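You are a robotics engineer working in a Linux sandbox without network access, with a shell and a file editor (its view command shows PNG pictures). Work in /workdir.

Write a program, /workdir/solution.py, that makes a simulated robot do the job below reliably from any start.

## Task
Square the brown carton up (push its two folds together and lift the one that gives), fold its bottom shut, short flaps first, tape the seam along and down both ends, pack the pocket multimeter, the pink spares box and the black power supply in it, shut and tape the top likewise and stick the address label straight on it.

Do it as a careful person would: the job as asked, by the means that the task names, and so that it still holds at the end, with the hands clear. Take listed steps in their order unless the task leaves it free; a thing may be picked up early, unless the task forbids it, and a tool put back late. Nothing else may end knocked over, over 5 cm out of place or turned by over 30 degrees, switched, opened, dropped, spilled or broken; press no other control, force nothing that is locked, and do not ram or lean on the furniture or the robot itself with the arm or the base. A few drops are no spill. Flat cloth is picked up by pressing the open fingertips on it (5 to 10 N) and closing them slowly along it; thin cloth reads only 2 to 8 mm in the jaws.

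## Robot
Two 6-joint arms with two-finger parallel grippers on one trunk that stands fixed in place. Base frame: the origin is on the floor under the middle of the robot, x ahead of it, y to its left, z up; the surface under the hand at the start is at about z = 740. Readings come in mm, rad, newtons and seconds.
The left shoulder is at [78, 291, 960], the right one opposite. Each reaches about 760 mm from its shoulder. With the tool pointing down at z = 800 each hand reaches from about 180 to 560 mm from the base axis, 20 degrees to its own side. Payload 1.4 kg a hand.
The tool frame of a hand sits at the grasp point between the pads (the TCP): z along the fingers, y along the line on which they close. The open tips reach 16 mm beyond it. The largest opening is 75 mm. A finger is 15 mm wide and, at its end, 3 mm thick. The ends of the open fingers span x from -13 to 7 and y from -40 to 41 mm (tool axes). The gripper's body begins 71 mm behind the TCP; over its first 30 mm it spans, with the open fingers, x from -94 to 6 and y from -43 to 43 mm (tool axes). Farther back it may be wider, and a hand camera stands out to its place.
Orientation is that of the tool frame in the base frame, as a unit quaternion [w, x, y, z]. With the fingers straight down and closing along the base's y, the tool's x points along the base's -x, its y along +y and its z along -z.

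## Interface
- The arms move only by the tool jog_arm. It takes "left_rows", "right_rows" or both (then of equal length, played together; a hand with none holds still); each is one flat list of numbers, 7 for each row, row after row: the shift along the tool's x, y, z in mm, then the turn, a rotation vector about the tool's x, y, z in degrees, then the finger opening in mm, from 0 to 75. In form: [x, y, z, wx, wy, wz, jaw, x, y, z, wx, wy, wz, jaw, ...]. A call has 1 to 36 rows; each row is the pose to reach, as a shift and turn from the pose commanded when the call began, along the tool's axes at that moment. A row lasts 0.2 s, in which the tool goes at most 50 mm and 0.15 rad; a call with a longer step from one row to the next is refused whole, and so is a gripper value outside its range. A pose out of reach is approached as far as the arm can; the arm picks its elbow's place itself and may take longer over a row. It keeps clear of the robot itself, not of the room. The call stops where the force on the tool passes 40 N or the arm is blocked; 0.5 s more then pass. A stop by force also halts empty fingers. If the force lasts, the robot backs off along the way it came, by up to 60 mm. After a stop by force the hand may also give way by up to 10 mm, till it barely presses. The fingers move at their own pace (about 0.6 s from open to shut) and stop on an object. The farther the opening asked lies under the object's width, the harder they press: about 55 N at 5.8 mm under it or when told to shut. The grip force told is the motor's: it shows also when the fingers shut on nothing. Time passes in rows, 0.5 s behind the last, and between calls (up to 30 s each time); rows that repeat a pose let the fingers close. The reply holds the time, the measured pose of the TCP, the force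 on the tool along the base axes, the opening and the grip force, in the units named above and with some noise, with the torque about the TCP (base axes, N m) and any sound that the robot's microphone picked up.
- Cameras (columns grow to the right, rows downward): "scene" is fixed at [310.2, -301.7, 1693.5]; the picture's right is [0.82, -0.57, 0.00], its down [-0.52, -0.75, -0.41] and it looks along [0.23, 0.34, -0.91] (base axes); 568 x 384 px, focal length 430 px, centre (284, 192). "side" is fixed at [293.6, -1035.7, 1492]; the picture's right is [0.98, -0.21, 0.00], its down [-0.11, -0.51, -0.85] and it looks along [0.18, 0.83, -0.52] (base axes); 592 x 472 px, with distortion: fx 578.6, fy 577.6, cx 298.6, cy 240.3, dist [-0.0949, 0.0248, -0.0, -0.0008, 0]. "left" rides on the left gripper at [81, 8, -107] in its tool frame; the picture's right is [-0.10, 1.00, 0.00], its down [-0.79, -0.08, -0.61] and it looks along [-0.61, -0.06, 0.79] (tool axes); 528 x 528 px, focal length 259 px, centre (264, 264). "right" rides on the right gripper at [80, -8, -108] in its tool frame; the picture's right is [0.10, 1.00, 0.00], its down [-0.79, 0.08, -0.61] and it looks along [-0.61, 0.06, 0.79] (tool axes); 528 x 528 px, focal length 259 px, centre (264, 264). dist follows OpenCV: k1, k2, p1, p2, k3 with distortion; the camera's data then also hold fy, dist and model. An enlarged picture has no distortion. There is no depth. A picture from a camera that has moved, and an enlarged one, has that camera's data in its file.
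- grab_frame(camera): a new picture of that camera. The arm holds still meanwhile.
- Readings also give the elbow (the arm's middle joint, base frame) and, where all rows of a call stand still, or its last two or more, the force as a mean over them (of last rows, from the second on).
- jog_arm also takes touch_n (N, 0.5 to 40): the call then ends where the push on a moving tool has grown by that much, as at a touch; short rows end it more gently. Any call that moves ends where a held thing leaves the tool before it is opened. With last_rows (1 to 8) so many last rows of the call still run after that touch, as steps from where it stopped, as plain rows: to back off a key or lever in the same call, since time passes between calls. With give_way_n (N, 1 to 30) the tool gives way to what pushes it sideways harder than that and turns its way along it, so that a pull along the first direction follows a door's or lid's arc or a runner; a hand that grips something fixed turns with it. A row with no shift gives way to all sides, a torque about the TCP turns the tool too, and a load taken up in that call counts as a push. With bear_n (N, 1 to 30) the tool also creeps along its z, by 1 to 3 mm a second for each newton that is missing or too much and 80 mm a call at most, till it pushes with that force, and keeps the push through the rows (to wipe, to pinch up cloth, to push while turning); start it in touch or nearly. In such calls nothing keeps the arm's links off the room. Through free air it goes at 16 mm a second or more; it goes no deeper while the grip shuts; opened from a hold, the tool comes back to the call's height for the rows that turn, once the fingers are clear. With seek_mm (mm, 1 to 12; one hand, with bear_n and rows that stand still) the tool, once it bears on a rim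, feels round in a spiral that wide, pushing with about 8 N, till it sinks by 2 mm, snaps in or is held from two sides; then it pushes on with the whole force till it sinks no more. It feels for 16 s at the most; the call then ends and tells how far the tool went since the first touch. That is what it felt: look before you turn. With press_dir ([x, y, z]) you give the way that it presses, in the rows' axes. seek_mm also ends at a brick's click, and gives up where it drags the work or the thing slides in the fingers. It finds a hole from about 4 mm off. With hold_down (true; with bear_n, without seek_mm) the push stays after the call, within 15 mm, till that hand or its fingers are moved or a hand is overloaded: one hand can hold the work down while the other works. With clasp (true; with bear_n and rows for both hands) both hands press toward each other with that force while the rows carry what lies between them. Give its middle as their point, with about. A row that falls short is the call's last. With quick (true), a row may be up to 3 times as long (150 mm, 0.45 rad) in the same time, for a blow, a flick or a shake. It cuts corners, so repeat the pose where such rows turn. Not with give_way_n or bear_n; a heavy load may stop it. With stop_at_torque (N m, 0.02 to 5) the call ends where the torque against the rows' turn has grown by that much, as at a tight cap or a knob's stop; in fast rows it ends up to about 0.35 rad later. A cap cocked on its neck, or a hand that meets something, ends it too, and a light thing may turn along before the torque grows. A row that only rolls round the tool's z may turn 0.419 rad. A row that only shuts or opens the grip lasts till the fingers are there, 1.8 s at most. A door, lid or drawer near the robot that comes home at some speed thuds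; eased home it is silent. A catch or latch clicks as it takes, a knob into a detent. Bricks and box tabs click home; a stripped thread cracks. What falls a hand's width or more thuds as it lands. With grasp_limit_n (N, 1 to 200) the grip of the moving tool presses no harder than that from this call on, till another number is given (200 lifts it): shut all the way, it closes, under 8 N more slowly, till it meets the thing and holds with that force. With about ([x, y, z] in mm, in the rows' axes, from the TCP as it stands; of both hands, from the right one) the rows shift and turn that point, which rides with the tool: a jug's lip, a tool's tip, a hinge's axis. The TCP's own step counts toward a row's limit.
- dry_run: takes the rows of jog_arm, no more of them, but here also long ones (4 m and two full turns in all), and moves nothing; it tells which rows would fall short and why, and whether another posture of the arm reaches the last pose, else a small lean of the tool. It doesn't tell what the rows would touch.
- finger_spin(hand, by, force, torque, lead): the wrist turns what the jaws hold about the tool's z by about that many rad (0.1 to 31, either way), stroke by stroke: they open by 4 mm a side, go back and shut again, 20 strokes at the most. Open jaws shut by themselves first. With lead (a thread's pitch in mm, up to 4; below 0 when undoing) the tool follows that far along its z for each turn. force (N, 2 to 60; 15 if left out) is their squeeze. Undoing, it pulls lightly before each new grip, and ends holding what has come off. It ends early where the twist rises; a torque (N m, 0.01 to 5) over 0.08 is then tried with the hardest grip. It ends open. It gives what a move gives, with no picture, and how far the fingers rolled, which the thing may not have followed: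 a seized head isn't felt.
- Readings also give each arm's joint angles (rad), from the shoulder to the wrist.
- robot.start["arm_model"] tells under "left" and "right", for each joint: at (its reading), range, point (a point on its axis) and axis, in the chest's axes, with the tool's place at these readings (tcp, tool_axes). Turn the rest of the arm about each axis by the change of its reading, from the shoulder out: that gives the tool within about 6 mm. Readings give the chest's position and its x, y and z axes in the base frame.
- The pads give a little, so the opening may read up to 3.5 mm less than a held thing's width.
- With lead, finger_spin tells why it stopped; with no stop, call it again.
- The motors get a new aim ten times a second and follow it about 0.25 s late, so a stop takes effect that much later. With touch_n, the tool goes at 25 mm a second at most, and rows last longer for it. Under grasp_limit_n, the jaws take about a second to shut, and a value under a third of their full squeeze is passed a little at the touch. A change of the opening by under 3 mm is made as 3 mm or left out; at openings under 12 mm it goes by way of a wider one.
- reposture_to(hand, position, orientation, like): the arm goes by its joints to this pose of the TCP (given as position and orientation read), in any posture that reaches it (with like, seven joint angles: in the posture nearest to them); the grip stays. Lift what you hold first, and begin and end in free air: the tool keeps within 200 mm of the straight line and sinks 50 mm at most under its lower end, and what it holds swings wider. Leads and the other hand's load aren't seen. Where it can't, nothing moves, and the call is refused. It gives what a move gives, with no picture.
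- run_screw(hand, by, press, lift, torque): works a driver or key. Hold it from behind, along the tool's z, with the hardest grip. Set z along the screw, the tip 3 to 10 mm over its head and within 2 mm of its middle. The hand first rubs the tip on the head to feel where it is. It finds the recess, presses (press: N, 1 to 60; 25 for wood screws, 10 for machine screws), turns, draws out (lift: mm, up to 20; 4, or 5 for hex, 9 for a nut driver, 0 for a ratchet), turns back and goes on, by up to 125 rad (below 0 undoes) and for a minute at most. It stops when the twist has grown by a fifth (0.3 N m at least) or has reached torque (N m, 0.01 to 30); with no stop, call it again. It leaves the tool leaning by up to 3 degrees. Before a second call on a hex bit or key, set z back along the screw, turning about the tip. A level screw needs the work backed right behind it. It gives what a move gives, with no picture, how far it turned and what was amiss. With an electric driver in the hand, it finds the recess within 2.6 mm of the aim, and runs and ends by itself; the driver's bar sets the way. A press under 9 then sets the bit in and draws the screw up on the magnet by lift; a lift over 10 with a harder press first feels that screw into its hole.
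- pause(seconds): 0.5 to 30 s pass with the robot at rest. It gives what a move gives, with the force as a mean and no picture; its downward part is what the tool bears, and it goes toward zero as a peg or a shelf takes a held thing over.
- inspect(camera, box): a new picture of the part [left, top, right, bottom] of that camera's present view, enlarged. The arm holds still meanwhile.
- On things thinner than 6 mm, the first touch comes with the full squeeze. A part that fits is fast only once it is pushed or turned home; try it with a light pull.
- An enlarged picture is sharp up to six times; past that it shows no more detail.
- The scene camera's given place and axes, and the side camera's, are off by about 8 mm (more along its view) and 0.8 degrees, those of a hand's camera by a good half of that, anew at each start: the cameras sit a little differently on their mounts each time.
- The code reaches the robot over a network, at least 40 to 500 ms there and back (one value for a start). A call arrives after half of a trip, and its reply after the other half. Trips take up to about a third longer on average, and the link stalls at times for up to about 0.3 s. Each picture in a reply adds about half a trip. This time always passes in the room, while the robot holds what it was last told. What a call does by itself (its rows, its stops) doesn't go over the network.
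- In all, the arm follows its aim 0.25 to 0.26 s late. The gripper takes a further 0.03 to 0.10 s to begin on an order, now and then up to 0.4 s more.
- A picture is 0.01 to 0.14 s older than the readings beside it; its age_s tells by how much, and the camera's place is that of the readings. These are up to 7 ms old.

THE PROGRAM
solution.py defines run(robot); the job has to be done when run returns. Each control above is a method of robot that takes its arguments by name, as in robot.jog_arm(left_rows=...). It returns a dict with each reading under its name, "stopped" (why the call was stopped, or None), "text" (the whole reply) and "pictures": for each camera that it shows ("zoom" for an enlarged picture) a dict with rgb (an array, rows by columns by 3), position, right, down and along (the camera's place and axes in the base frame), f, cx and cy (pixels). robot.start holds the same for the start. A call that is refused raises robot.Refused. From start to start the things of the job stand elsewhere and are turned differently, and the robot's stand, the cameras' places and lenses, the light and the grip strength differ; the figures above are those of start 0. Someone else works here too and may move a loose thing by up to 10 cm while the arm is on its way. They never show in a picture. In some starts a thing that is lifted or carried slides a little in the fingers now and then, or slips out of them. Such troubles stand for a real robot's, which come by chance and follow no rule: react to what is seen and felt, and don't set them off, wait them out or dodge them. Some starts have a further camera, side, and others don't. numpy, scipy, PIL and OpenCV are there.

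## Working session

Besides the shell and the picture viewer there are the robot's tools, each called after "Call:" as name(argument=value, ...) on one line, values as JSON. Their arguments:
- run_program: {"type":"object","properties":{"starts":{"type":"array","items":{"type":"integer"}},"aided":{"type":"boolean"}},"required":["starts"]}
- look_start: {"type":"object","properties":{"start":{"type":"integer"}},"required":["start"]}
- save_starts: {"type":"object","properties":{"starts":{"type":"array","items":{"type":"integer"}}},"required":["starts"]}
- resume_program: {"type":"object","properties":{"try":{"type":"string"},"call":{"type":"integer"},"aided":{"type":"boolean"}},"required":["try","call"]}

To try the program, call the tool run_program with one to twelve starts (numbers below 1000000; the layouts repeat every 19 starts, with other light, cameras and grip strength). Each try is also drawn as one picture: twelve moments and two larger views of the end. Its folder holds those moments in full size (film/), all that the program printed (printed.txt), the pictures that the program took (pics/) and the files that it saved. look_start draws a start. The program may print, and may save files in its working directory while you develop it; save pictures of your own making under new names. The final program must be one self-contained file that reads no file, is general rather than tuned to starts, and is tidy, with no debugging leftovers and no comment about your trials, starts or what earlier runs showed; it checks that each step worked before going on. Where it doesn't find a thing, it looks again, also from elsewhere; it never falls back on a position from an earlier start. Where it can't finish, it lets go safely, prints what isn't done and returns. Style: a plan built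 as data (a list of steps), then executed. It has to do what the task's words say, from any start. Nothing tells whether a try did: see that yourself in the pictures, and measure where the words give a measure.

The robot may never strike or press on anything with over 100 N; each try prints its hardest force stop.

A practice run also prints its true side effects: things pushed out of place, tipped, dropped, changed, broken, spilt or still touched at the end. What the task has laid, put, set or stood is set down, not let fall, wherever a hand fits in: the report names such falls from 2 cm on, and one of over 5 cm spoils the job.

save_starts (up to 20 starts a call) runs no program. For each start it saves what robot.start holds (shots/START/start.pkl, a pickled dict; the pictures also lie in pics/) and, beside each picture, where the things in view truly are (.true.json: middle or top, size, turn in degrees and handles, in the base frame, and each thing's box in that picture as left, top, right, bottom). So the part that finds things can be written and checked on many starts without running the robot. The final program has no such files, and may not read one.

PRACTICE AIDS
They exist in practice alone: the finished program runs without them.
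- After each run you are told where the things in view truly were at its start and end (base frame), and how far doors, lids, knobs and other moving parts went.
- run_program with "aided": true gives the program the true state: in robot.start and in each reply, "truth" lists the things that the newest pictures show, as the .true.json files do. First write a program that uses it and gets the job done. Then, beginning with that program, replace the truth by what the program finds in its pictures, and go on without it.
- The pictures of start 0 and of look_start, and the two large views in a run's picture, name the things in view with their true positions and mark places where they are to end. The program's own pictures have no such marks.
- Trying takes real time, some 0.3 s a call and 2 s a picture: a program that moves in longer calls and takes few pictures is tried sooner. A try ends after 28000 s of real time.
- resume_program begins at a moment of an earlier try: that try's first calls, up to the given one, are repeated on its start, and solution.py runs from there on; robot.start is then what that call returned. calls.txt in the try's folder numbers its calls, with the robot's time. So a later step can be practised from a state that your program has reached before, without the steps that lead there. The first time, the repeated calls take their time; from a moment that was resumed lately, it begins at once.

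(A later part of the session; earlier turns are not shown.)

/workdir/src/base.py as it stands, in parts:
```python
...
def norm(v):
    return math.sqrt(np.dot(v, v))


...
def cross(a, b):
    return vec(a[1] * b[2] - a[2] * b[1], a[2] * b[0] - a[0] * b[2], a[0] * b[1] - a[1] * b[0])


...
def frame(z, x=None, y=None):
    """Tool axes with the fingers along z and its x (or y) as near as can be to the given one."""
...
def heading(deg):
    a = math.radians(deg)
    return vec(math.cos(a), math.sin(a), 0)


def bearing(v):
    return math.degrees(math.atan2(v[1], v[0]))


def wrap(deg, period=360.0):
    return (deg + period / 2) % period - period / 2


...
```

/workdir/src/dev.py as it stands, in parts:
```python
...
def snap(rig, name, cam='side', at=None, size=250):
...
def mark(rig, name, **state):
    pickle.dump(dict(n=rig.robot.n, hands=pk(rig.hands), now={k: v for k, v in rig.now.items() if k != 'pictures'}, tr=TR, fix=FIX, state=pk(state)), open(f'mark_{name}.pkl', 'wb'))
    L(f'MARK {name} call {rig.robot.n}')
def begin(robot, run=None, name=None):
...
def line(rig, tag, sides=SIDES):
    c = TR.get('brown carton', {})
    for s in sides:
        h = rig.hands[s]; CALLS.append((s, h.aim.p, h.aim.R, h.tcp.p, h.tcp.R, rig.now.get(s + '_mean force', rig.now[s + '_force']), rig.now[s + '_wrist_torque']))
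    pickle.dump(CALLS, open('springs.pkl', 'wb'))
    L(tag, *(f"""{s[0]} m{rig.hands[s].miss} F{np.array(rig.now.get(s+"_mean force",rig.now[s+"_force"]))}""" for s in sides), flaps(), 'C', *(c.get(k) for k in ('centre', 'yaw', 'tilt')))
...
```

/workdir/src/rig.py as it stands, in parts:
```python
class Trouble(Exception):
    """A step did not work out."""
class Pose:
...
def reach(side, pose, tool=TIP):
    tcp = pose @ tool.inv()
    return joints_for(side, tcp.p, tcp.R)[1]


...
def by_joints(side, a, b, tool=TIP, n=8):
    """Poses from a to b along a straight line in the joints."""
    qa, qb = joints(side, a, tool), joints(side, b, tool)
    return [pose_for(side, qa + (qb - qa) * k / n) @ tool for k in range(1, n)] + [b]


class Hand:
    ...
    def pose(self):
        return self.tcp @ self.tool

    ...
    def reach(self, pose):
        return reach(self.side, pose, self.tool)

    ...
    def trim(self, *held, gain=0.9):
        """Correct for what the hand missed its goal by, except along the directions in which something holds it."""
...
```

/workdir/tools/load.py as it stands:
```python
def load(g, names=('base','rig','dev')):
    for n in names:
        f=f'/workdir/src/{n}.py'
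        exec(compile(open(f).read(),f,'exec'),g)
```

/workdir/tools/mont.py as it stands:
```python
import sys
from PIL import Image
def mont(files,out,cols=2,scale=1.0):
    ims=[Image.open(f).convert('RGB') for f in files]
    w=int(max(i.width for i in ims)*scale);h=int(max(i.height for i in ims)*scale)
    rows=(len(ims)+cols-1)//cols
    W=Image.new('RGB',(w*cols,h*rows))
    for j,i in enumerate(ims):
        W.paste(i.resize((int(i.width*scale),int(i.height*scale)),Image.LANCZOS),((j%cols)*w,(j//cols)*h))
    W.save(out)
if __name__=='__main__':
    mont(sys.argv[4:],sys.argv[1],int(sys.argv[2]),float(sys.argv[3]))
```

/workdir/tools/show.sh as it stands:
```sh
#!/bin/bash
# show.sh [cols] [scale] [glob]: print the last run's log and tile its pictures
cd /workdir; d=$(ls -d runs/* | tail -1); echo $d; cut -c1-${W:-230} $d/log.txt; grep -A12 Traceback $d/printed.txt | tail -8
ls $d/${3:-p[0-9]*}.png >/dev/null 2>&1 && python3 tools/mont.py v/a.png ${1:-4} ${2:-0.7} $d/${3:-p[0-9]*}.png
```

```bash
cd /workdir && python3 tools/mont.py v/a.png 2 1.0 runs/021_start10/p01*.png runs/021_start10/p02*.png runs/019_start10/p03*.png runs/019_start10/p04*.png; nproc; python3 -c "import mujoco; print(mujoco.__version__)"; python3 -c "import numba" ; which gcc g++ cc
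```

```text
2
3.10.0Traceback (most recent call last):
  File "<string>", line 1, in <module>
    import numba
ModuleNotFoundError: No module named 'numba'
which: no gcc in (/usr/local/sbin:/usr/local/bin:/usr/sbin:/usr/bin:/sbin:/bin)
which: no g++ in (/usr/local/sbin:/usr/local/bin:/usr/sbin:/usr/bin:/sbin:/bin)
which: no cc in (/usr/local/sbin:/usr/local/bin:/usr/sbin:/usr/bin:/sbin:/bin)
```

View /workdir/v/a.png

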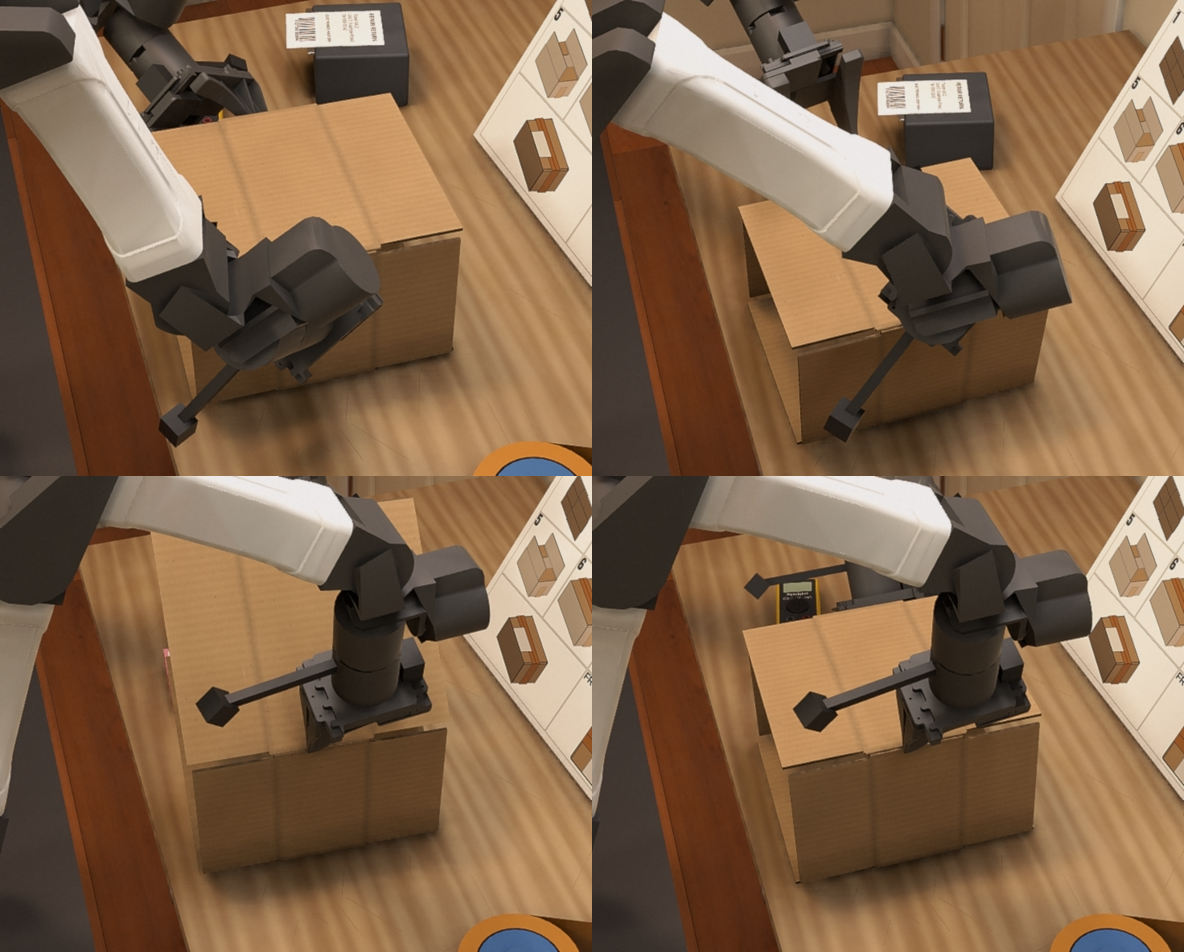

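```bash
cd /workdir && cat > solution.py <<'EOF'
import sys; sys.path.insert(0,'/workdir/tools')
from load import load; load(globals())
def turn_over(rig,C,u,C2,u2,by,top=900,tag='',F=8):
    l,r=rig.left,rig.right; t=cross(UP,u); dyaw=wrap(bearing(u2)-bearing(u))
    X0=Pose(C); mid=lambda k,z:Pose((*(C+(C2-C)*k)[:2],z),rot(UP,dyaw*k)@rot(-u,by*k))
    path=[mid(0,C[2]+30),mid(0,top)]+[mid(k/4,top) for k in range(1,5)]+[mid(1,C2[2]+12),mid(1,C2[2]-3)]
    def driver(lam,p,cam):
        perp=t*sin(p)+UP*cos(p)
        return Pose(-u*115,frame(u*sin(lam)+perp*cos(lam),x=(u*cos(lam)-perp*sin(lam))*cam))
    opts=[(min(reach('left',X@driver(*k)) for X in [X0]+path),k) for k in [(lam,p,cam) for lam in (55,65) for p in ((120,135,150) if by>0 else (210,225,240)) for cam in (1,-1)]]
    room,k=max(opts); D=driver(*k); L('driver',k,room)
    def tail(X,g,p):
        uu=X.R@u; tt=cross(UP,uu); return Pose(X@p,rot(-uu,-g)@frame(-uu*sin(50)-UP*cos(50),x=-tt))
    room,g=max((min(min(reach('right',tail(X,g,u*115)) for X in [X0]+path),0.3)-g*1e-3,g) for g in (0,15,30,45,60)); L('tail',g,room)
    T=u*115
    K=lambda X,o=0,F=0:{'left':X@D+X.R@u*-o,'right':tail(X,g,T)+X.R@u*o,'left_push':X.R@u*F,'right_push':X.R@u*-F}
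    a=K(X0,25)
    rig.go({s:rig.hands[s].goal+UP*40 for s in SIDES})
    pl,pr=by_joints('left',l.goal,a['left']+UP*60-u*20),by_joints('right',r.goal,a['right']+UP*60)
    rig.go(*[{'left':x,'right':y,'left_jaw':50,'right_jaw':0} for x,y in zip(pl,pr)],a); line(rig,'beside')
    l.trim(); r.trim(); rig.go(K(X0,15),speed=50); line(rig,'near')
    rig.go(K(X0,-6),speed=40); line(rig,'touch')
    for i in range(2):
        D=Pose(l.pose.p-C,D.R); T=r.pose.p-C
        rig.go(K(X0,0,F)); line(rig,'clasp'); L('  span',(r.pose.p-l.pose.p)@u, l.pose.p-C, r.pose.p-C)
    snap(rig,tag+'clasp','side',C,280)
    for i,X in enumerate(path):
        rig.go(K(X,0,F),speed=80,turn=25); line(rig,f'p{i}')
        if norm(r.pose.p-l.pose.p)<205: snap(rig,tag+'lost','side',X.p,280); raise Trouble('lost')
        if i in (3,5): snap(rig,tag+'turn','side',X.p,280)
    X=path[-1]+UP*3
    rig.go(K(X,0,0),K(X,30,0),speed=60); line(rig,'free'); snap(rig,tag+'free','side',X.p,280)
def run(robot):
    rig,S=begin(robot,'019','square'); c=vec(*TR['brown carton']['centre']); u=heading(TR['brown carton']['yaw']); c[2]=819
    rig.go({'left':rig.left.goal+(-u*15+UP*50),'right':rig.right.goal+u*20})
    turn_over(rig,c,u,vec(400,-160,864),heading(-60),90)
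    L(TR['brown carton'],TR['brown carton inside'])
    mark(rig,'stood')
EOF
python3 tools/fake.py
```

```text
LOW ROOM right call 13 row 4 -0.07 [ 433.2 -257.6  921.1] [-15.8  45.7  77.5  91.9  19.7 -88.6] [181, 28, 36]
LOW ROOM right call 14 row 0 -0.03 [ 433.  -257.6  909.1] [-15.8  46.7  78.6  89.8  19.7 -88.6] [181, 28, 36]
LOW ROOM right call 16 row 4 -0.07 [ 460.8 -291.6  877.1] [-19.   55.8  67.8  92.2  21.9 -96.3] [181, 32, 36]
fake ok
```

Call:
resume_program(try="019_start10", call=37, aided=true)

```text
start 10: the program crashed; ended at 83 s after 11 calls; force stops 0; side effects: ship carton right is still touched; ship carton back is still touched; picture: runs/022_start10/film.png
truly, at the start (base frame, mm): brown carton middle [430.0, -145.0, 742.0], turned -79.0 degrees; pocket multimeter middle [382.0, 202.0, 754.0], turned -12.0 degrees; brown carton inside top [389.0, -154.0, 818.0], turned -79.0 degrees; pink spares box middle [331.0, 70.0, 754.0], turned -5.0 degrees; black power supply middle [424.0, 75.0, 755.0], turned 140.0 degrees; address label middle [557.0, 225.0, 815.0], turned -106.0 degrees; brown carton left bottom flap middle [343.0, -127.0, 748.0], turned to 0.0 degrees (shut 90.0, open 0.0); brown carton front bottom flap middle [346.0, -162.0, 742.0], turned to 0.0 degrees (shut 90.0, open 0.0); brown carton left wall middle [423.0, -111.0, 748.0], turned to 2.0 degrees (shut 90.0, open 0.0); brown carton left top flap middle [504.0, -95.0, 748.0], turned to 0.0 degrees (shut 90.0, open 0.0); brown carton front top flap middle [515.0, -129.0, 742.0], turned to 0.0 degrees (shut 90.0, open 0.0); brown carton back bottom flap middle [374.0, -309.0, 751.0], turned to 0.0 degrees (shut 90.0, open 0.0); brown carton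 back wall middle [459.0, -293.0, 751.0], turned to 178.0 degrees (shut 90.0, open 0.0); label feeder middle [582.0, 218.0, 777.0], turned -106.0 degrees; brown carton right bottom flap middle [385.0, -343.0, 744.0], turned to -0.0 degrees (shut 90.0, open 0.0); brown carton right wall middle [466.0, -327.0, 744.0], turned to 2.0 degrees (shut 90.0, open 0.0)
truly, at the end (base frame, mm): brown carton middle [394.0, -107.0, 778.0], turned -94.0 degrees; pocket multimeter middle [382.0, 202.0, 754.0], turned -12.0 degrees; pink spares box middle [331.0, 70.0, 754.0], turned -5.0 degrees; black power supply middle [425.0, 77.0, 755.0], turned 140.0 degrees; address label middle [557.0, 225.0, 815.0], turned -106.0 degrees; brown carton right wall middle [384.0, -225.0, 890.0], turned to 60.1 degrees (shut 90.0, open 0.0); brown carton right bottom flap middle [302.0, -219.0, 890.0], turned to -0.0 degrees (shut 90.0, open 0.0); brown carton left wall middle [401.0, -15.0, 818.0], turned to 60.1 degrees (shut 90.0, open 0.0); brown carton right top flap middle [466.0, -232.0, 890.0], turned to -0.0 degrees (shut 90.0, open 0.0); brown carton back wall middle [392.0, -133.0, 929.0], turned to 119.9 degrees (shut 90.0, open 0.0); brown carton left bottom flap middle [319.0, -8.0, 818.0], turned to -0.0 degrees (shut 90.0, open 0.0); brown carton left top flap middle [483.0, -21.0, 818.0], turned to -0.0 degrees (shut 90.0, open 0.0); brown carton back bottom flap middle [305.0, -126.0, 929.0], turned to 0.0 degrees (shut 90.0, open 0.0); brown carton back top flap middle [478.0, -139.0, 929.0], turned to 0.0 degrees (shut 90.0, open 0.0); brown carton front bottom flap middle [307.0, -100.0, 778.0], turned to 0.1 degrees (shut 90.0, open 0.0); brown carton front top flap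 middle [480.0, -114.0, 778.0], turned to 0.0 degrees (shut 90.0, open 0.0)
truly, parts that move: brown carton left bottom flap turns from 90 (shut) to 0 (open) degrees: 0 at the start, 0 to 0 on the way, -0 at the end; brown carton front bottom flap turns from 90 (shut) to 0 (open) degrees: 0 at the start, 0 to 0.1 on the way, 0.1 at the end; brown carton left wall turns from 90 (shut) to 0 (open) degrees: 2 at the start, 2 to 89.8 on the way, 60.1 at the end; brown carton left top flap turns from 90 (shut) to 0 (open) degrees: 0 at the start, 0 to 0 on the way, -0 at the end; brown carton front top flap turns from 90 (shut) to 0 (open) degrees: 0 at the start, 0 to 0 on the way, 0 at the end; brown carton back bottom flap turns from 90 (shut) to 0 (open) degrees: 0 at the start, 0 to 0 on the way, 0 at the end; brown carton back wall turns from 90 (shut) to 0 (open) degrees: 178 at the start, 90.2 to 178 on the way, 119.9 at the end; brown carton right bottom flap turns from 90 (shut) to 0 (open) degrees: -0 at the start, -0 to -0 on the way, -0 at the end
Traceback (most recent call last):
  File "solution.py", line 36, in run
    turn_over(rig,c,u,vec(400,-160,864),heading(-60),90)
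    ~~~~~~~~~^^^^^^^^^^^^^^^^^^^^^^^^^^^^^^^^^^^^^^^^^^^
  File "solution.py", line 29, in turn_over
    if norm(r.pose.p-l.pose.p)<205: snap(rig,tag+'lost','side',X.p,280); raise Trouble('lost')
                                                                         ^^^^^^^^^^^^^^^^^^^^^
<run_path>.Trouble: lost
```

```bash
cd /workdir && tools/show.sh 2 0.8
```

```text
runs/022_start10
driver (55, 135, -1) 0.5711488095477755
tail 60 -0.045437596160595894
beside l m[-0.6  0.9  0.7] F[-1.3  0.9  1.2] r m[-9.7  2.  -5.2] F[-0.1 -0.7  1. ] lw=90 C [403.0, -128.0, 742.0] -92.0 0
near l m[ 0.3  0.5 -0.8] F[-0.8  0.7  0.9] r m[-1.6  0.3 -2.3] F[-0.2 -0.7  1.1] lw=90 C [403.0, -128.0, 742.0] -92.0 0
touch l m[ 2.6  4.5 -2.1] F[-1.   4.   1.4] r m[-0.2 -3.1 -5.5] F[ 0.3 -4.   0.5] lw=88 C [405.0, -127.0, 742.0] -92.0 0
clasp l m[ 2.9 -1.5  3.6] F[-1.4  8.6  1.7] r m[-3.4  1.9 -2. ] F[-0.2 -6.4  2.2] lw=89 C [404.0, -127.0, 742.0] -93.0 0
  span 222.5086927550357 [  9.3 111.9   1.5] [  -7.4 -110.1   -7.6]
clasp l m[ 2.6 -0.1  2. ] F[ 0.6  8.  -3.1] r m[-1.4  0.5 -1.3] F[-0.4 -8.2  2.8] lw=89 C [403.0, -127.0, 742.0] -93.0 0
  span 221.99184383568672 [ 12.  111.8   3.5] [  -8.8 -109.6   -8.9]
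p0 l m[ 1.5 -1.2  2.4] F[ 1.1  6.8 -2. ] r m[-4.8  0.8 -4.8] F[ 0.1 -6.3 -1.4] lw=82 C [402.0, -127.0, 754.0] -94.0 7
p1 l m[ -4.5 -13.6  11.9] F[ 0.4  0.5 -2.2] r m[-14.9  10.9  -4.3] F[ 0.2 -0.2 -1.2] lw=60 C [394.0, -107.0, 778.0] -94.0 19
  File "solution.py", line 36, in run
    turn_over(rig,c,u,vec(400,-160,864),heading(-60),90)
    ~~~~~~~~~^^^^^^^^^^^^^^^^^^^^^^^^^^^^^^^^^^^^^^^^^^^
  File "solution.py", line 29, in turn_over
    if norm(r.pose.p-l.pose.p)<205: snap(rig,tag+'lost','side',X.p,280); raise Trouble('lost')
                                                                         ^^^^^^^^^^^^^^^^^^^^^
<run_path>.Trouble: lost
```

View /workdir/runs/022_start10/film.png

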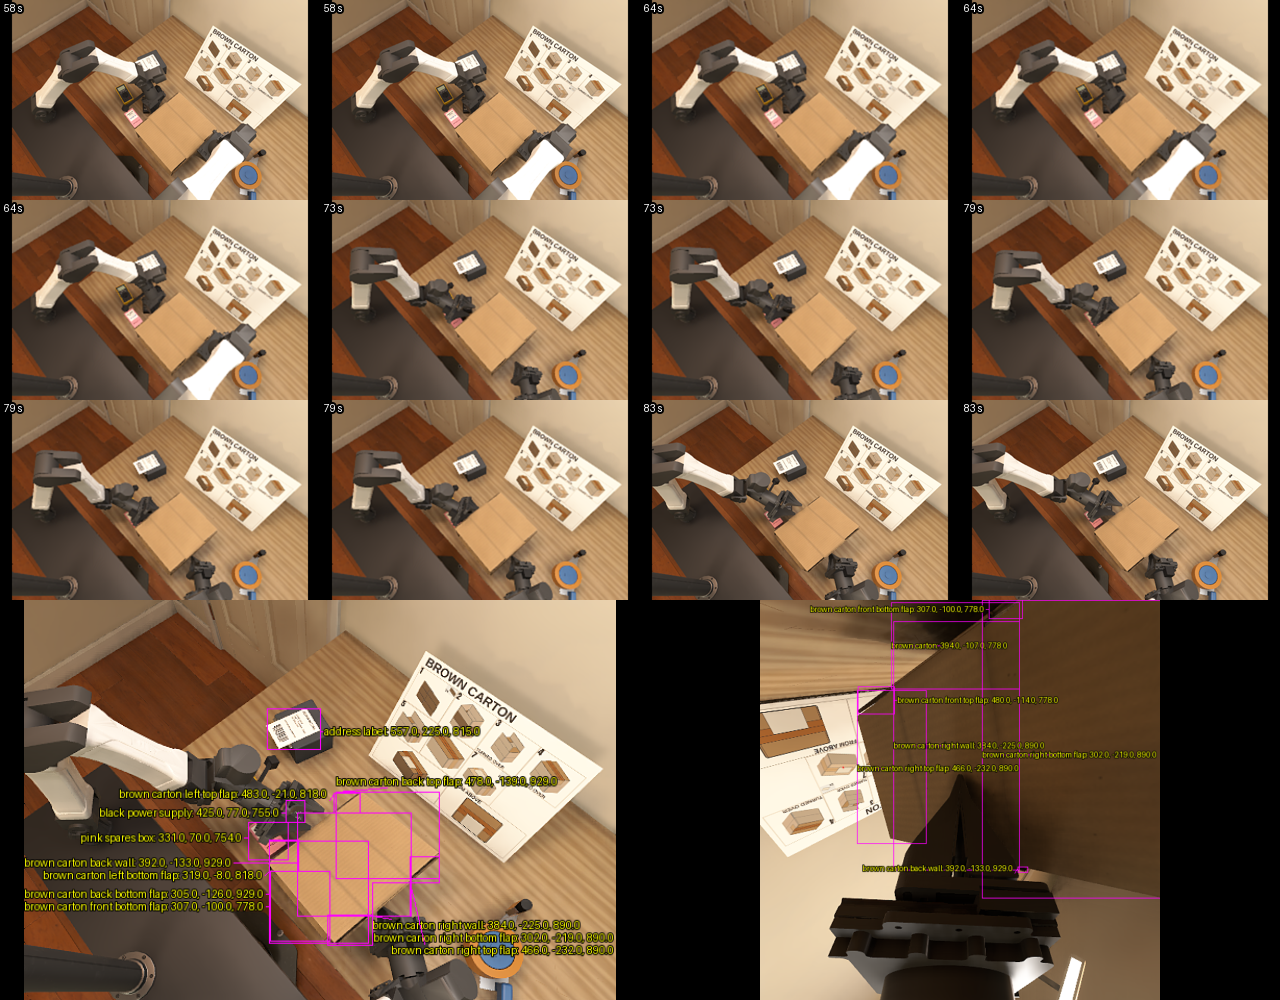

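```bash
cd /workdir && python3 - <<'EOF'
s=open('solution.py').read()
s=s.replace("for lam in (55,65)","for lam in (72,)").replace("sin(50)-UP*cos(50)","sin(40)-UP*cos(40)")
s=s.replace("snap(rig,tag+'clasp','side',C,280)","snap(rig,tag+'clasp','left'); snap(rig,tag+'clasp','scene',C-u*130,150)")
s=s.replace("return Pose(-u*115,frame","return Pose(-u*115+UP*20,frame").replace("T=u*115","T=u*115+UP*25")
s=s.replace("raise Trouble('lost')","return").replace("heading(-60),90)","heading(-70),90)")
open('solution.py','w').write(s)
EOF
python3 tools/fake.py; grep -E "driver|tail" /tmp/fake/log.txt
```

```text
fake ok
driver (72, 150, -1) 0.5057492962214877
tail 30 0.27
```

Call:
resume_program(try="019_start10", call=37, aided=true)

```text
start 10: the program ran to its end; ended at 84 s after 13 calls; force stops 0; side effects: none; picture: runs/023_start10/film.png
truly, at the start (base frame, mm): brown carton middle [430.0, -145.0, 742.0], turned -79.0 degrees; pocket multimeter middle [382.0, 202.0, 754.0], turned -12.0 degrees; brown carton inside top [389.0, -154.0, 818.0], turned -79.0 degrees; pink spares box middle [331.0, 70.0, 754.0], turned -5.0 degrees; black power supply middle [424.0, 75.0, 755.0], turned 140.0 degrees; address label middle [557.0, 225.0, 815.0], turned -106.0 degrees; brown carton left bottom flap middle [343.0, -127.0, 748.0], turned to 0.0 degrees (shut 90.0, open 0.0); brown carton front bottom flap middle [346.0, -162.0, 742.0], turned to 0.0 degrees (shut 90.0, open 0.0); brown carton left wall middle [423.0, -111.0, 748.0], turned to 2.0 degrees (shut 90.0, open 0.0); brown carton left top flap middle [504.0, -95.0, 748.0], turned to 0.0 degrees (shut 90.0, open 0.0); brown carton front top flap middle [515.0, -129.0, 742.0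], turned to 0.0 degrees (shut 90.0, open 0.0); brown carton back bottom flap middle [374.0, -309.0, 751.0], turned to 0.0 degrees (shut 90.0, open 0.0); brown carton back wall middle [459.0, -293.0, 751.0], turned to 178.0 degrees (shut 90.0, open 0.0); label feeder middle [582.0, 218.0, 777.0], turned -106.0 degrees; brown carton right bottom flap middle [385.0, -343.0, 744.0], turned to -0.0 degrees (shut 90.0, open 0.0); brown carton right wall middle [466.0, -327.0, 744.0], turned to 2.0 degrees (shut 90.0, open 0.0)
truly, at the end (base frame, mm): brown carton middle [378.0, -117.0, 742.0], turned -64.0 degrees; pocket multimeter middle [382.0, 202.0, 754.0], turned -12.0 degrees; pink spares box middle [331.0, 70.0, 754.0], turned -5.0 degrees; black power supply middle [425.0, 77.0, 755.0], turned 140.0 degrees; address label middle [557.0, 225.0, 815.0], turned -106.0 degrees; brown carton back top flap middle [463.0, -96.0, 894.0], turned to 0.2 degrees (shut 90.0, open 0.0); brown carton left top flap middle [407.0, 11.0, 818.0], turned to -0.0 degrees (shut 90.0, open 0.0); brown carton back wall middle [385.0, -133.0, 894.0], turned to 96.9 degrees (shut 90.0, open 0.0); brown carton right wall middle [430.0, -226.0, 818.0], turned to 83.1 degrees (shut 90.0, open 0.0); brown carton back bottom flap middle [308.0, -171.0, 894.0], turned to 0.1 degrees (shut 90.0, open 0.0); brown carton right bottom flap middle [356.0, -262.0, 818.0], turned to 0.0 degrees (shut 90.0, open 0.0); brown carton left wall middle [333.0, -25.0, 818.0], turned to 83.1 degrees (shut 90.0, open 0.0); brown carton right top flap middle [505.0, -190.0, 818.0], turned to -0.0 degrees (shut 90.0, open 0.0); brown carton left bottom flap middle [259.0, -61.0, 818.0], turned to -0.0 degrees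 (shut 90.0, open 0.0); brown carton front top flap middle [455.0, -80.0, 742.0], turned to 1.0 degrees (shut 90.0, open 0.0); brown carton front bottom flap middle [300.0, -155.0, 742.0], turned to 1.1 degrees (shut 90.0, open 0.0)
truly, parts that move: brown carton left bottom flap turns from 90 (shut) to 0 (open) degrees: 0 at the start, 0 to 0 on the way, -0 at the end; brown carton front bottom flap turns from 90 (shut) to 0 (open) degrees: 0 at the start, 0 to 1.1 on the way, 1.1 at the end; brown carton left wall turns from 90 (shut) to 0 (open) degrees: 2 at the start, 2 to 90.3 on the way, 83.1 at the end; brown carton left top flap turns from 90 (shut) to 0 (open) degrees: 0 at the start, 0 to 0 on the way, -0 at the end; brown carton front top flap turns from 90 (shut) to 0 (open) degrees: 0 at the start, 0 to 1 on the way, 1 at the end; brown carton back bottom flap turns from 90 (shut) to 0 (open) degrees: 0 at the start, 0 to 0.1 on the way, 0.1 at the end; brown carton back wall turns from 90 (shut) to 0 (open) degrees: 178 at the start, 89.8 to 178 on the way, 96.9 at the end; brown carton right bottom flap turns from 90 (shut) to 0 (open) degrees: -0 at the start, -0 to -0 on the way, 0 at the end
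```

```bash
cd /workdir && tools/show.sh 3 0.8
```

```text
runs/023_start10
driver (72, 150, -1) 0.5057492962214877
tail 30 0.27
beside l m[-0.4  0.9  0.2] F[-1.5  0.7  1.1] r m[-7.2  2.5  0.6] F[-0.2 -0.1  1. ] lw=90 C [403.0, -128.0, 742.0] -92.0 0
near l m[-0.3 -0.6 -0.5] F[-1.6  1.   1.6] r m[-0.8  0.7 -1.5] F[ 1.6 -1.  -0.9] lw=90 C [403.0, -128.0, 742.0] -92.0 0
touch l m[1.2 1.3 0.1] F[0.1 4.  2.1] r m[-0.5 -3.  -3.7] F[ 0.9 -3.9 -0.2] lw=89 C [405.0, -127.0, 742.0] -92.0 0
clasp l m[ 0.1 -1.2  1.1] F[-1.4  8.1 -0.8] r m[-0.3  1.3  0.5] F[-0.9 -7.   0.6] lw=89 C [405.0, -127.0, 742.0] -92.0 0
  span 219.8514100273369 [  5.1 109.   21.2] [  -4.7 -110.7   21.8]
clasp l m[-0.1 -0.2  0.5] F[ 0.1  8.6 -2.7] r m[-0.1  0.3  0. ] F[ 1.  -9.4  1.2] lw=89 C [405.0, -127.0, 742.0] -92.0 0
  span 219.35098865939798 [  5.  108.8  21.7] [  -4.7 -110.4   21.8]
p0 l m[-1.1  0.  -1.6] F[ 0.   9.  -2.5] r m[-2.2  0.3 -2.9] F[ 0.2 -8.4 -1.9] lw=90 C [403.0, -128.0, 769.0] -92.0 1
p1 l m[ 0.1  0.2 -2.9] F[ 0.1  9.3 -2.6] r m[-2.  -0.1 -4.6] F[-0.9 -8.9 -2.2] lw=90 C [403.0, -129.0, 818.0] -93.0 1
p2 l m[ 0.1 -6.4  8.2] F[-3.1  2.9  0.1] r m[-9.2 14.1  4.2] F[-2.6 -0.4 -0.8] fB=1 ft=1 lw=83 C [378.0, -117.0, 742.0] -64.0 0
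{'name': 'brown carton', 'centre': [378.0, -117.0, 742.0], 'size': [220.0, 96.0, 4.0], 'yaw': -64.0, 'tilt': 0, 'foot_top_z': [740.0, 743.0]} {'name': 'brown carton inside', 'top': [362.0, -128.0, 895.0], 'size': [208.0, 138.0], '
MARK stood call 50
```

View /workdir/v/a.png

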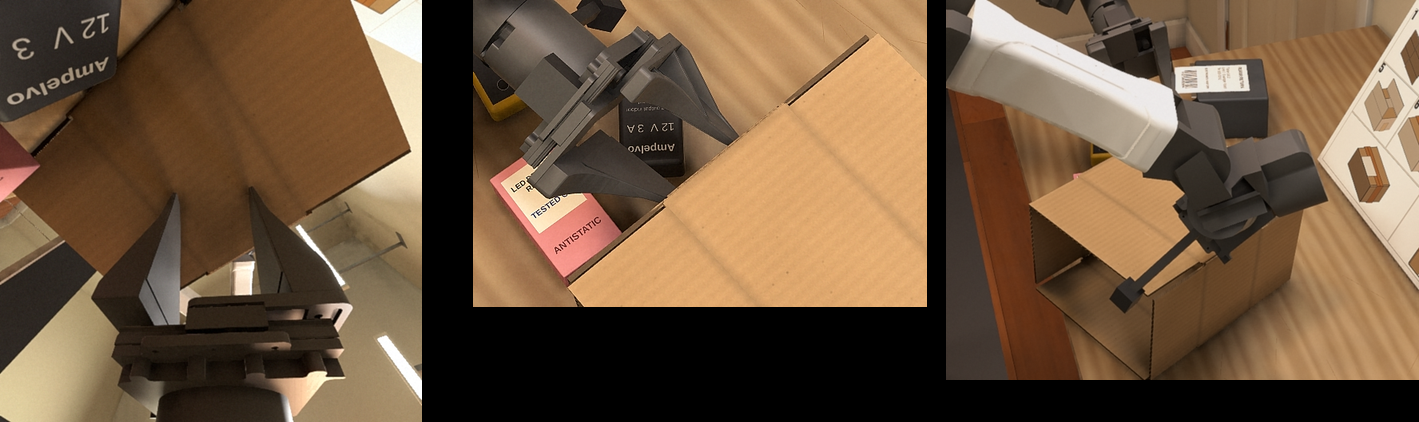

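```bash
cd /workdir && python3 - <<'EOF'
s=open('solution.py').read()
s=s.replace("[mid(k/4,top) for k in range(1,5)]","[mid(k/16,top) for k in (1,2,3,4,6,8,12,16)]")
s=s.replace("; snap(rig,tag+'clasp','left'); snap(rig,tag+'clasp','scene',C-u*130,150)","").replace("snap(rig,tag+'clasp','left'); snap(rig,tag+'clasp','scene',C-u*130,150)","pass")
s=s.replace("if i in (3,5): snap(rig,tag+'turn','side',X.p,280)","if i==1: mark(rig,'held')\n        if i in (1,3,4,6): snap(rig,tag+'turn','right'); snap(rig,tag+'turn','scene',X.p,250)")
open('solution.py','w').write(s)
EOF
python3 tools/fake.py
```

```text
fake ok
```

Call:
resume_program(try="019_start10", call=37, aided=true)

```text
start 10: the program ran to its end; ended at 91 s after 21 calls; force stops 0; side effects: none; picture: runs/024_start10/film.png
truly, at the start (base frame, mm): brown carton middle [430.0, -145.0, 742.0], turned -79.0 degrees; pocket multimeter middle [382.0, 202.0, 754.0], turned -12.0 degrees; brown carton inside top [389.0, -154.0, 818.0], turned -79.0 degrees; pink spares box middle [331.0, 70.0, 754.0], turned -5.0 degrees; black power supply middle [424.0, 75.0, 755.0], turned 140.0 degrees; address label middle [557.0, 225.0, 815.0], turned -106.0 degrees; brown carton left bottom flap middle [343.0, -127.0, 748.0], turned to 0.0 degrees (shut 90.0, open 0.0); brown carton front bottom flap middle [346.0, -162.0, 742.0], turned to 0.0 degrees (shut 90.0, open 0.0); brown carton left wall middle [423.0, -111.0, 748.0], turned to 2.0 degrees (shut 90.0, open 0.0); brown carton left top flap middle [504.0, -95.0, 748.0], turned to 0.0 degrees (shut 90.0, open 0.0); brown carton front top flap middle [515.0, -129.0, 742.0], turned to 0.0 degrees (shut 90.0, open 0.0); brown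 carton back bottom flap middle [374.0, -309.0, 751.0], turned to 0.0 degrees (shut 90.0, open 0.0); brown carton back wall middle [459.0, -293.0, 751.0], turned to 178.0 degrees (shut 90.0, open 0.0); label feeder middle [582.0, 218.0, 777.0], turned -106.0 degrees; brown carton right bottom flap middle [385.0, -343.0, 744.0], turned to -0.0 degrees (shut 90.0, open 0.0); brown carton right wall middle [466.0, -327.0, 744.0], turned to 2.0 degrees (shut 90.0, open 0.0)
truly, at the end (base frame, mm): brown carton middle [403.0, -141.0, 742.0], turned -102.0 degrees; pocket multimeter middle [382.0, 202.0, 754.0], turned -12.0 degrees; brown carton inside top [362.0, -132.0, 818.0], turned -102.0 degrees; pink spares box middle [331.0, 70.0, 754.0], turned -5.0 degrees; black power supply middle [425.0, 77.0, 755.0], turned 140.0 degrees; address label middle [557.0, 225.0, 815.0], turned -106.0 degrees; brown carton back wall middle [402.0, -146.0, 895.0], turned to 92.1 degrees (shut 90.0, open 0.0); brown carton left wall middle [425.0, -34.0, 819.0], turned to 87.9 degrees (shut 90.0, open 0.0); brown carton right wall middle [379.0, -253.0, 819.0], turned to 87.9 degrees (shut 90.0, open 0.0); brown carton back top flap middle [486.0, -163.0, 895.0], turned to 0.1 degrees (shut 90.0, open 0.0); brown carton right top flap middle [460.0, -270.0, 818.0], turned to -0.0 degrees (shut 90.0, open 0.0); brown carton left bottom flap middle [344.0, -17.0, 819.0], turned to -0.0 degrees (shut 90.0, open 0.0); brown carton back bottom flap middle [317.0, -128.0, 895.0], turned to 0.1 degrees (shut 90.0, open 0.0); brown carton left top flap middle [506.0, -51.0, 819.0], turned to -0.0 degrees (shut 90.0, open 0.0); brown carton right bottom flap middle [299.0, -236.0, 818.0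], turned to -0.0 degrees (shut 90.0, open 0.0); brown carton front top flap middle [487.0, -158.0, 742.0], turned to 1.0 degrees (shut 90.0, open 0.0)
truly, parts that move: brown carton left bottom flap turns from 90 (shut) to 0 (open) degrees: 0 at the start, 0 to 0 on the way, -0 at the end; brown carton front bottom flap turns from 90 (shut) to 0 (open) degrees: 0 at the start, 0 to 1.2 on the way, 1.2 at the end; brown carton left wall turns from 90 (shut) to 0 (open) degrees: 2 at the start, 2 to 95.6 on the way, 87.9 at the end; brown carton left top flap turns from 90 (shut) to 0 (open) degrees: 0 at the start, 0 to 0 on the way, -0 at the end; brown carton front top flap turns from 90 (shut) to 0 (open) degrees: 0 at the start, 0 to 1 on the way, 1 at the end; brown carton back bottom flap turns from 90 (shut) to 0 (open) degrees: 0 at the start, 0 to 0.1 on the way, 0.1 at the end; brown carton back wall turns from 90 (shut) to 0 (open) degrees: 178 at the start, 84.4 to 178 on the way, 92.1 at the end; brown carton right bottom flap turns from 90 (shut) to 0 (open) degrees: -0 at the start, -0 to -0 on the way, -0 at the end
```

```bash
cd /workdir && tools/show.sh 4 0.7 | tail -14
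```

```text
clasp l m[ 0.5 -1.   2.2] F[-1.6  7.8 -0.5] r m[-0.7  1.5  0.3] F[-1.3 -6.1  1.3] lw=90 C [405.0, -128.0, 742.0] -92.0 0
  span 220.2350497855575 [  6.8 109.8  22.2] [  -5.3 -110.2   22.2]
clasp l m[0.8 0.  0.1] F[-1.5  8.5 -1.6] r m[0.2 0.8 0.3] F[  1.2 -10.    0.7] lw=90 C [405.0, -127.0, 742.0] -92.0 0
  span 219.48150296035072 [  7.6 109.8  22.3] [  -5.  -109.4   22.5]
p0 l m[ 1.   0.6 -1.6] F[-0.2  7.5 -2.7] r m[-2.7  1.2 -2.5] F[ 0.  -8.2 -2.1] lw=92 C [403.0, -130.0, 769.0] -93.0 1
p1 l m[ 1.3  0.2 -2.2] F[ 0.1  8.7 -2.6] r m[-2.8  0.4 -3.7] F[ 0.1 -8.1 -2.3] lw=92 C [404.0, -131.0, 819.0] -93.0 1
MARK held call 46
p2 l m[ 2.3 -0.4  0.8] F[-0.1  8.1 -2.4] r m[-3.3 -0.1 -4.4] F[-3.1 -5.6 -1.4] lw=94 C [397.0, -135.0, 820.0] -93.0 5
p3 l m[ 3.  -0.8  1.9] F[-0.8  8.1 -1.5] r m[-2.9 -0.7 -4.2] F[-2.1 -5.6 -1.4] lw=94 C [391.0, -138.0, 822.0] -92.0 10
p4 l m[ 4.  -1.5  3.2] F[-2.   7.9 -0.2] r m[-1.8 -1.3 -5.5] F[-2.3 -5.5 -1.1] lw=95 C [385.0, -140.0, 823.0] -90.0 15
p5 l m[ 4.7 -1.5  3.7] F[-2.9  8.5 -0.1] r m[-2.  -1.  -5.4] F[-1.9 -5.8 -1.1] lw=96 C [380.0, -142.0, 825.0] -89.0 20
p6 l m[ 5.2 -5.8  8.9] F[-2.6  3.6  0.1] r m[-8.5 12.6  3.8] F[-1.8 -1.5 -1. ] lw=92 C [402.0, -135.0, 760.0] -94.0 8
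{'name': 'brown carton', 'centre': [403.0, -141.0, 742.0], 'size': [220.0, 96.0, 4.0], 'yaw': -102.0, 'tilt': 0, 'foot_top_z': [740.0, 744.0]} {'name': 'brown carton inside', 'top': [365.0, -148.0, 912.0], 'size': [208.0, 138.0], 
MARK stood call 58
```

View /workdir/v/a.png

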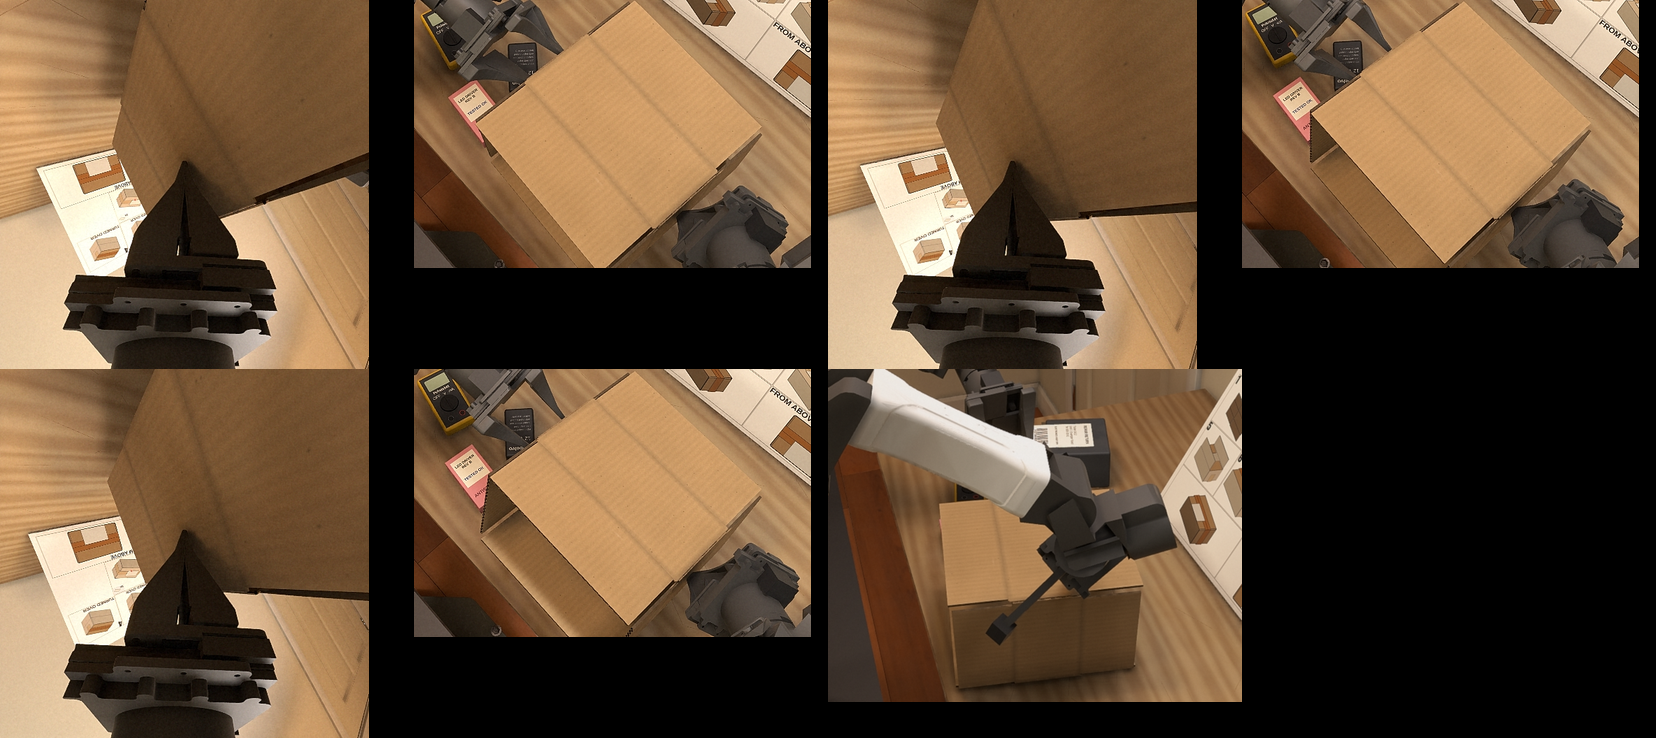

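```bash
cd /workdir && python3 - <<'EOF'
s=open('solution.py').read()
s=s.replace("sin(40)-UP*cos(40)","sin(58)-UP*cos(58)").replace("(0,15,30,45,60)","(30,45,60,75,90)").replace("heading(-70),90)","heading(-85),90)")
s=s.replace("(1,2,3,4,6,8,12,16)","(2,4,6,8,10,12,14,16)").replace("if i in (1,3,4,6): snap(rig,tag+'turn','right'); snap(rig,tag+'turn','scene',X.p,250)","if i in (3,5,9): snap(rig,tag+'turn','right'); snap(rig,tag+'turn','left')")
s=s.replace("vec(400,-160,864)","vec(410,-120,864)")
open('solution.py','w').write(s)
EOF
python3 tools/fake.py;  grep -E "driver|tail" /tmp/fake/log.txt
```

```text
fake ok
driver (72, 135, -1) 0.2503157149760714
tail 30 0.27
```

Call:
resume_program(try="019_start10", call=37, aided=true)

```text
start 10: the program ran to its end; ended at 84 s after 11 calls; force stops 0; side effects: none; picture: runs/025_start10/film.png
truly, at the start (base frame, mm): brown carton middle [430.0, -145.0, 742.0], turned -79.0 degrees; pocket multimeter middle [382.0, 202.0, 754.0], turned -12.0 degrees; brown carton inside top [389.0, -154.0, 818.0], turned -79.0 degrees; pink spares box middle [331.0, 70.0, 754.0], turned -5.0 degrees; black power supply middle [424.0, 75.0, 755.0], turned 140.0 degrees; address label middle [557.0, 225.0, 815.0], turned -106.0 degrees; brown carton left bottom flap middle [343.0, -127.0, 748.0], turned to 0.0 degrees (shut 90.0, open 0.0); brown carton front bottom flap middle [346.0, -162.0, 742.0], turned to 0.0 degrees (shut 90.0, open 0.0); brown carton left wall middle [423.0, -111.0, 748.0], turned to 2.0 degrees (shut 90.0, open 0.0); brown carton left top flap middle [504.0, -95.0, 748.0], turned to 0.0 degrees (shut 90.0, open 0.0); brown carton front top flap middle [515.0, -129.0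, 742.0], turned to 0.0 degrees (shut 90.0, open 0.0); brown carton back bottom flap middle [374.0, -309.0, 751.0], turned to 0.0 degrees (shut 90.0, open 0.0); brown carton back wall middle [459.0, -293.0, 751.0], turned to 178.0 degrees (shut 90.0, open 0.0); label feeder middle [582.0, 218.0, 777.0], turned -106.0 degrees; brown carton right bottom flap middle [385.0, -343.0, 744.0], turned to -0.0 degrees (shut 90.0, open 0.0); brown carton right wall middle [466.0, -327.0, 744.0], turned to 2.0 degrees (shut 90.0, open 0.0)
truly, at the end (base frame, mm): brown carton middle [396.0, -123.0, 742.0], turned -100.0 degrees; pocket multimeter middle [382.0, 202.0, 754.0], turned -12.0 degrees; pink spares box middle [331.0, 70.0, 754.0], turned -5.0 degrees; black power supply middle [425.0, 77.0, 755.0], turned 140.0 degrees; address label middle [557.0, 225.0, 815.0], turned -106.0 degrees; brown carton left wall middle [415.0, -17.0, 819.0], turned to 86.3 degrees (shut 90.0, open 0.0); brown carton back wall middle [395.0, -132.0, 895.0], turned to 93.7 degrees (shut 90.0, open 0.0); brown carton right wall middle [376.0, -237.0, 818.0], turned to 86.3 degrees (shut 90.0, open 0.0); brown carton left bottom flap middle [334.0, -3.0, 819.0], turned to 0.0 degrees (shut 90.0, open 0.0); brown carton right top flap middle [458.0, -252.0, 818.0], turned to -0.0 degrees (shut 90.0, open 0.0); brown carton back top flap middle [480.0, -147.0, 895.0], turned to 0.1 degrees (shut 90.0, open 0.0); brown carton left top flap middle [496.0, -31.0, 819.0], turned to -0.0 degrees (shut 90.0, open 0.0); brown carton back bottom flap middle [310.0, -117.0, 895.0], turned to 0.1 degrees (shut 90.0, open 0.0); brown carton right bottom flap middle [295.0, -223.0, 818.0], turned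 to -0.0 degrees (shut 90.0, open 0.0); brown carton front bottom flap middle [311.0, -108.0, 742.0], turned to 0.4 degrees (shut 90.0, open 0.0); brown carton front top flap middle [481.0, -137.0, 742.0], turned to 1.1 degrees (shut 90.0, open 0.0)
truly, parts that move: brown carton left bottom flap turns from 90 (shut) to 0 (open) degrees: 0 at the start, 0 to 0 on the way, 0 at the end; brown carton front bottom flap turns from 90 (shut) to 0 (open) degrees: 0 at the start, 0 to 0.4 on the way, 0.4 at the end; brown carton left wall turns from 90 (shut) to 0 (open) degrees: 2 at the start, 2 to 90 on the way, 86.3 at the end; brown carton left top flap turns from 90 (shut) to 0 (open) degrees: 0 at the start, 0 to 0 on the way, -0 at the end; brown carton front top flap turns from 90 (shut) to 0 (open) degrees: 0 at the start, 0 to 1.1 on the way, 1.1 at the end; brown carton back bottom flap turns from 90 (shut) to 0 (open) degrees: 0 at the start, 0 to 0.1 on the way, 0.1 at the end; brown carton back wall turns from 90 (shut) to 0 (open) degrees: 178 at the start, 90 to 178 on the way, 93.7 at the end; brown carton right bottom flap turns from 90 (shut) to 0 (open) degrees: -0 at the start, -0 to -0 on the way, -0 at the end
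```

```bash
cd /workdir && tools/show.sh 4 0.7 | tail -19
```

```text
runs/025_start10
driver (72, 135, -1) 0.2503157149760714
tail 30 0.27
beside l m[-0.7  1.4  0.8] F[-1.2  0.5  1.3] r m[-8.   3.1  4. ] F[0.1 0.1 1.1] lw=90 C [403.0, -128.0, 742.0] -92.0 0
near l m[ 0.1 -0.3  0.2] F[-1.2  1.4  1.6] r m[-1.2  1.5 -0.7] F[ 1.3 -1.8 -0.7] lw=90 C [403.0, -128.0, 742.0] -92.0 0
touch l m[ 3.1  1.8 -0.6] F[-1.3  4.3  1.7] r m[ 0.3 -2.1 -2.4] F[ 2.  -5.3 -1.7] lw=89 C [405.0, -127.0, 742.0] -92.0 0
clasp l m[ 1.7 -0.6  0.8] F[-0.3  8.3 -0. ] r m[-1.7  1.8  0.8] F[-0.4 -6.5 -0.1] lw=89 C [407.0, -127.0, 742.0] -92.0 0
  span 219.65606435179942 [  8.6 110.1  20.3] [  -5.3 -109.2   23.4]
clasp l m[ 2.2 -0.4 -0. ] F[-1.3  9.5 -0.2] r m[-1.   0.5  0.1] F[-0.3 -9.1 -0.1] lw=90 C [407.0, -128.0, 742.0] -93.0 0
  span 218.9254725074533 [ 10.8 109.7  20.2] [  -6.2 -108.7   23.5]
p0 l m[ 1.8  0.1 -2.2] F[ 2.1  7.9 -2.8] r m[-2.1  0.6 -1.8] F[ 0.1 -9.  -1.7] lw=90 C [406.0, -128.0, 769.0] -93.0 0
p1 l m[ 1.   1.1 -4.6] F[ 0.6  8.8 -2.9] r m[-2.9  0.9 -2. ] F[ 0. -8. -2.] lw=89 C [405.0, -128.0, 818.0] -93.0 1
MARK held call 46
p2 l m[-1.8 -9.4 10.7] F[-0.7  0.  -0.6] r m[-7.3 11.5  8.7] F[-2.6  1.8  0. ] ft=1 lw=86 C [396.0, -123.0, 742.0] -100.0 0
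{'name': 'brown carton', 'centre': [396.0, -123.0, 742.0], 'size': [220.0, 96.0, 4.0], 'yaw': -100.0, 'tilt': 0, 'foot_top_z': [740.0, 743.0]} {'name': 'brown carton inside', 'top': [364.0, -125.0, 896.0], 'size': [208.0, 138.0], 
MARK stood call 48
```

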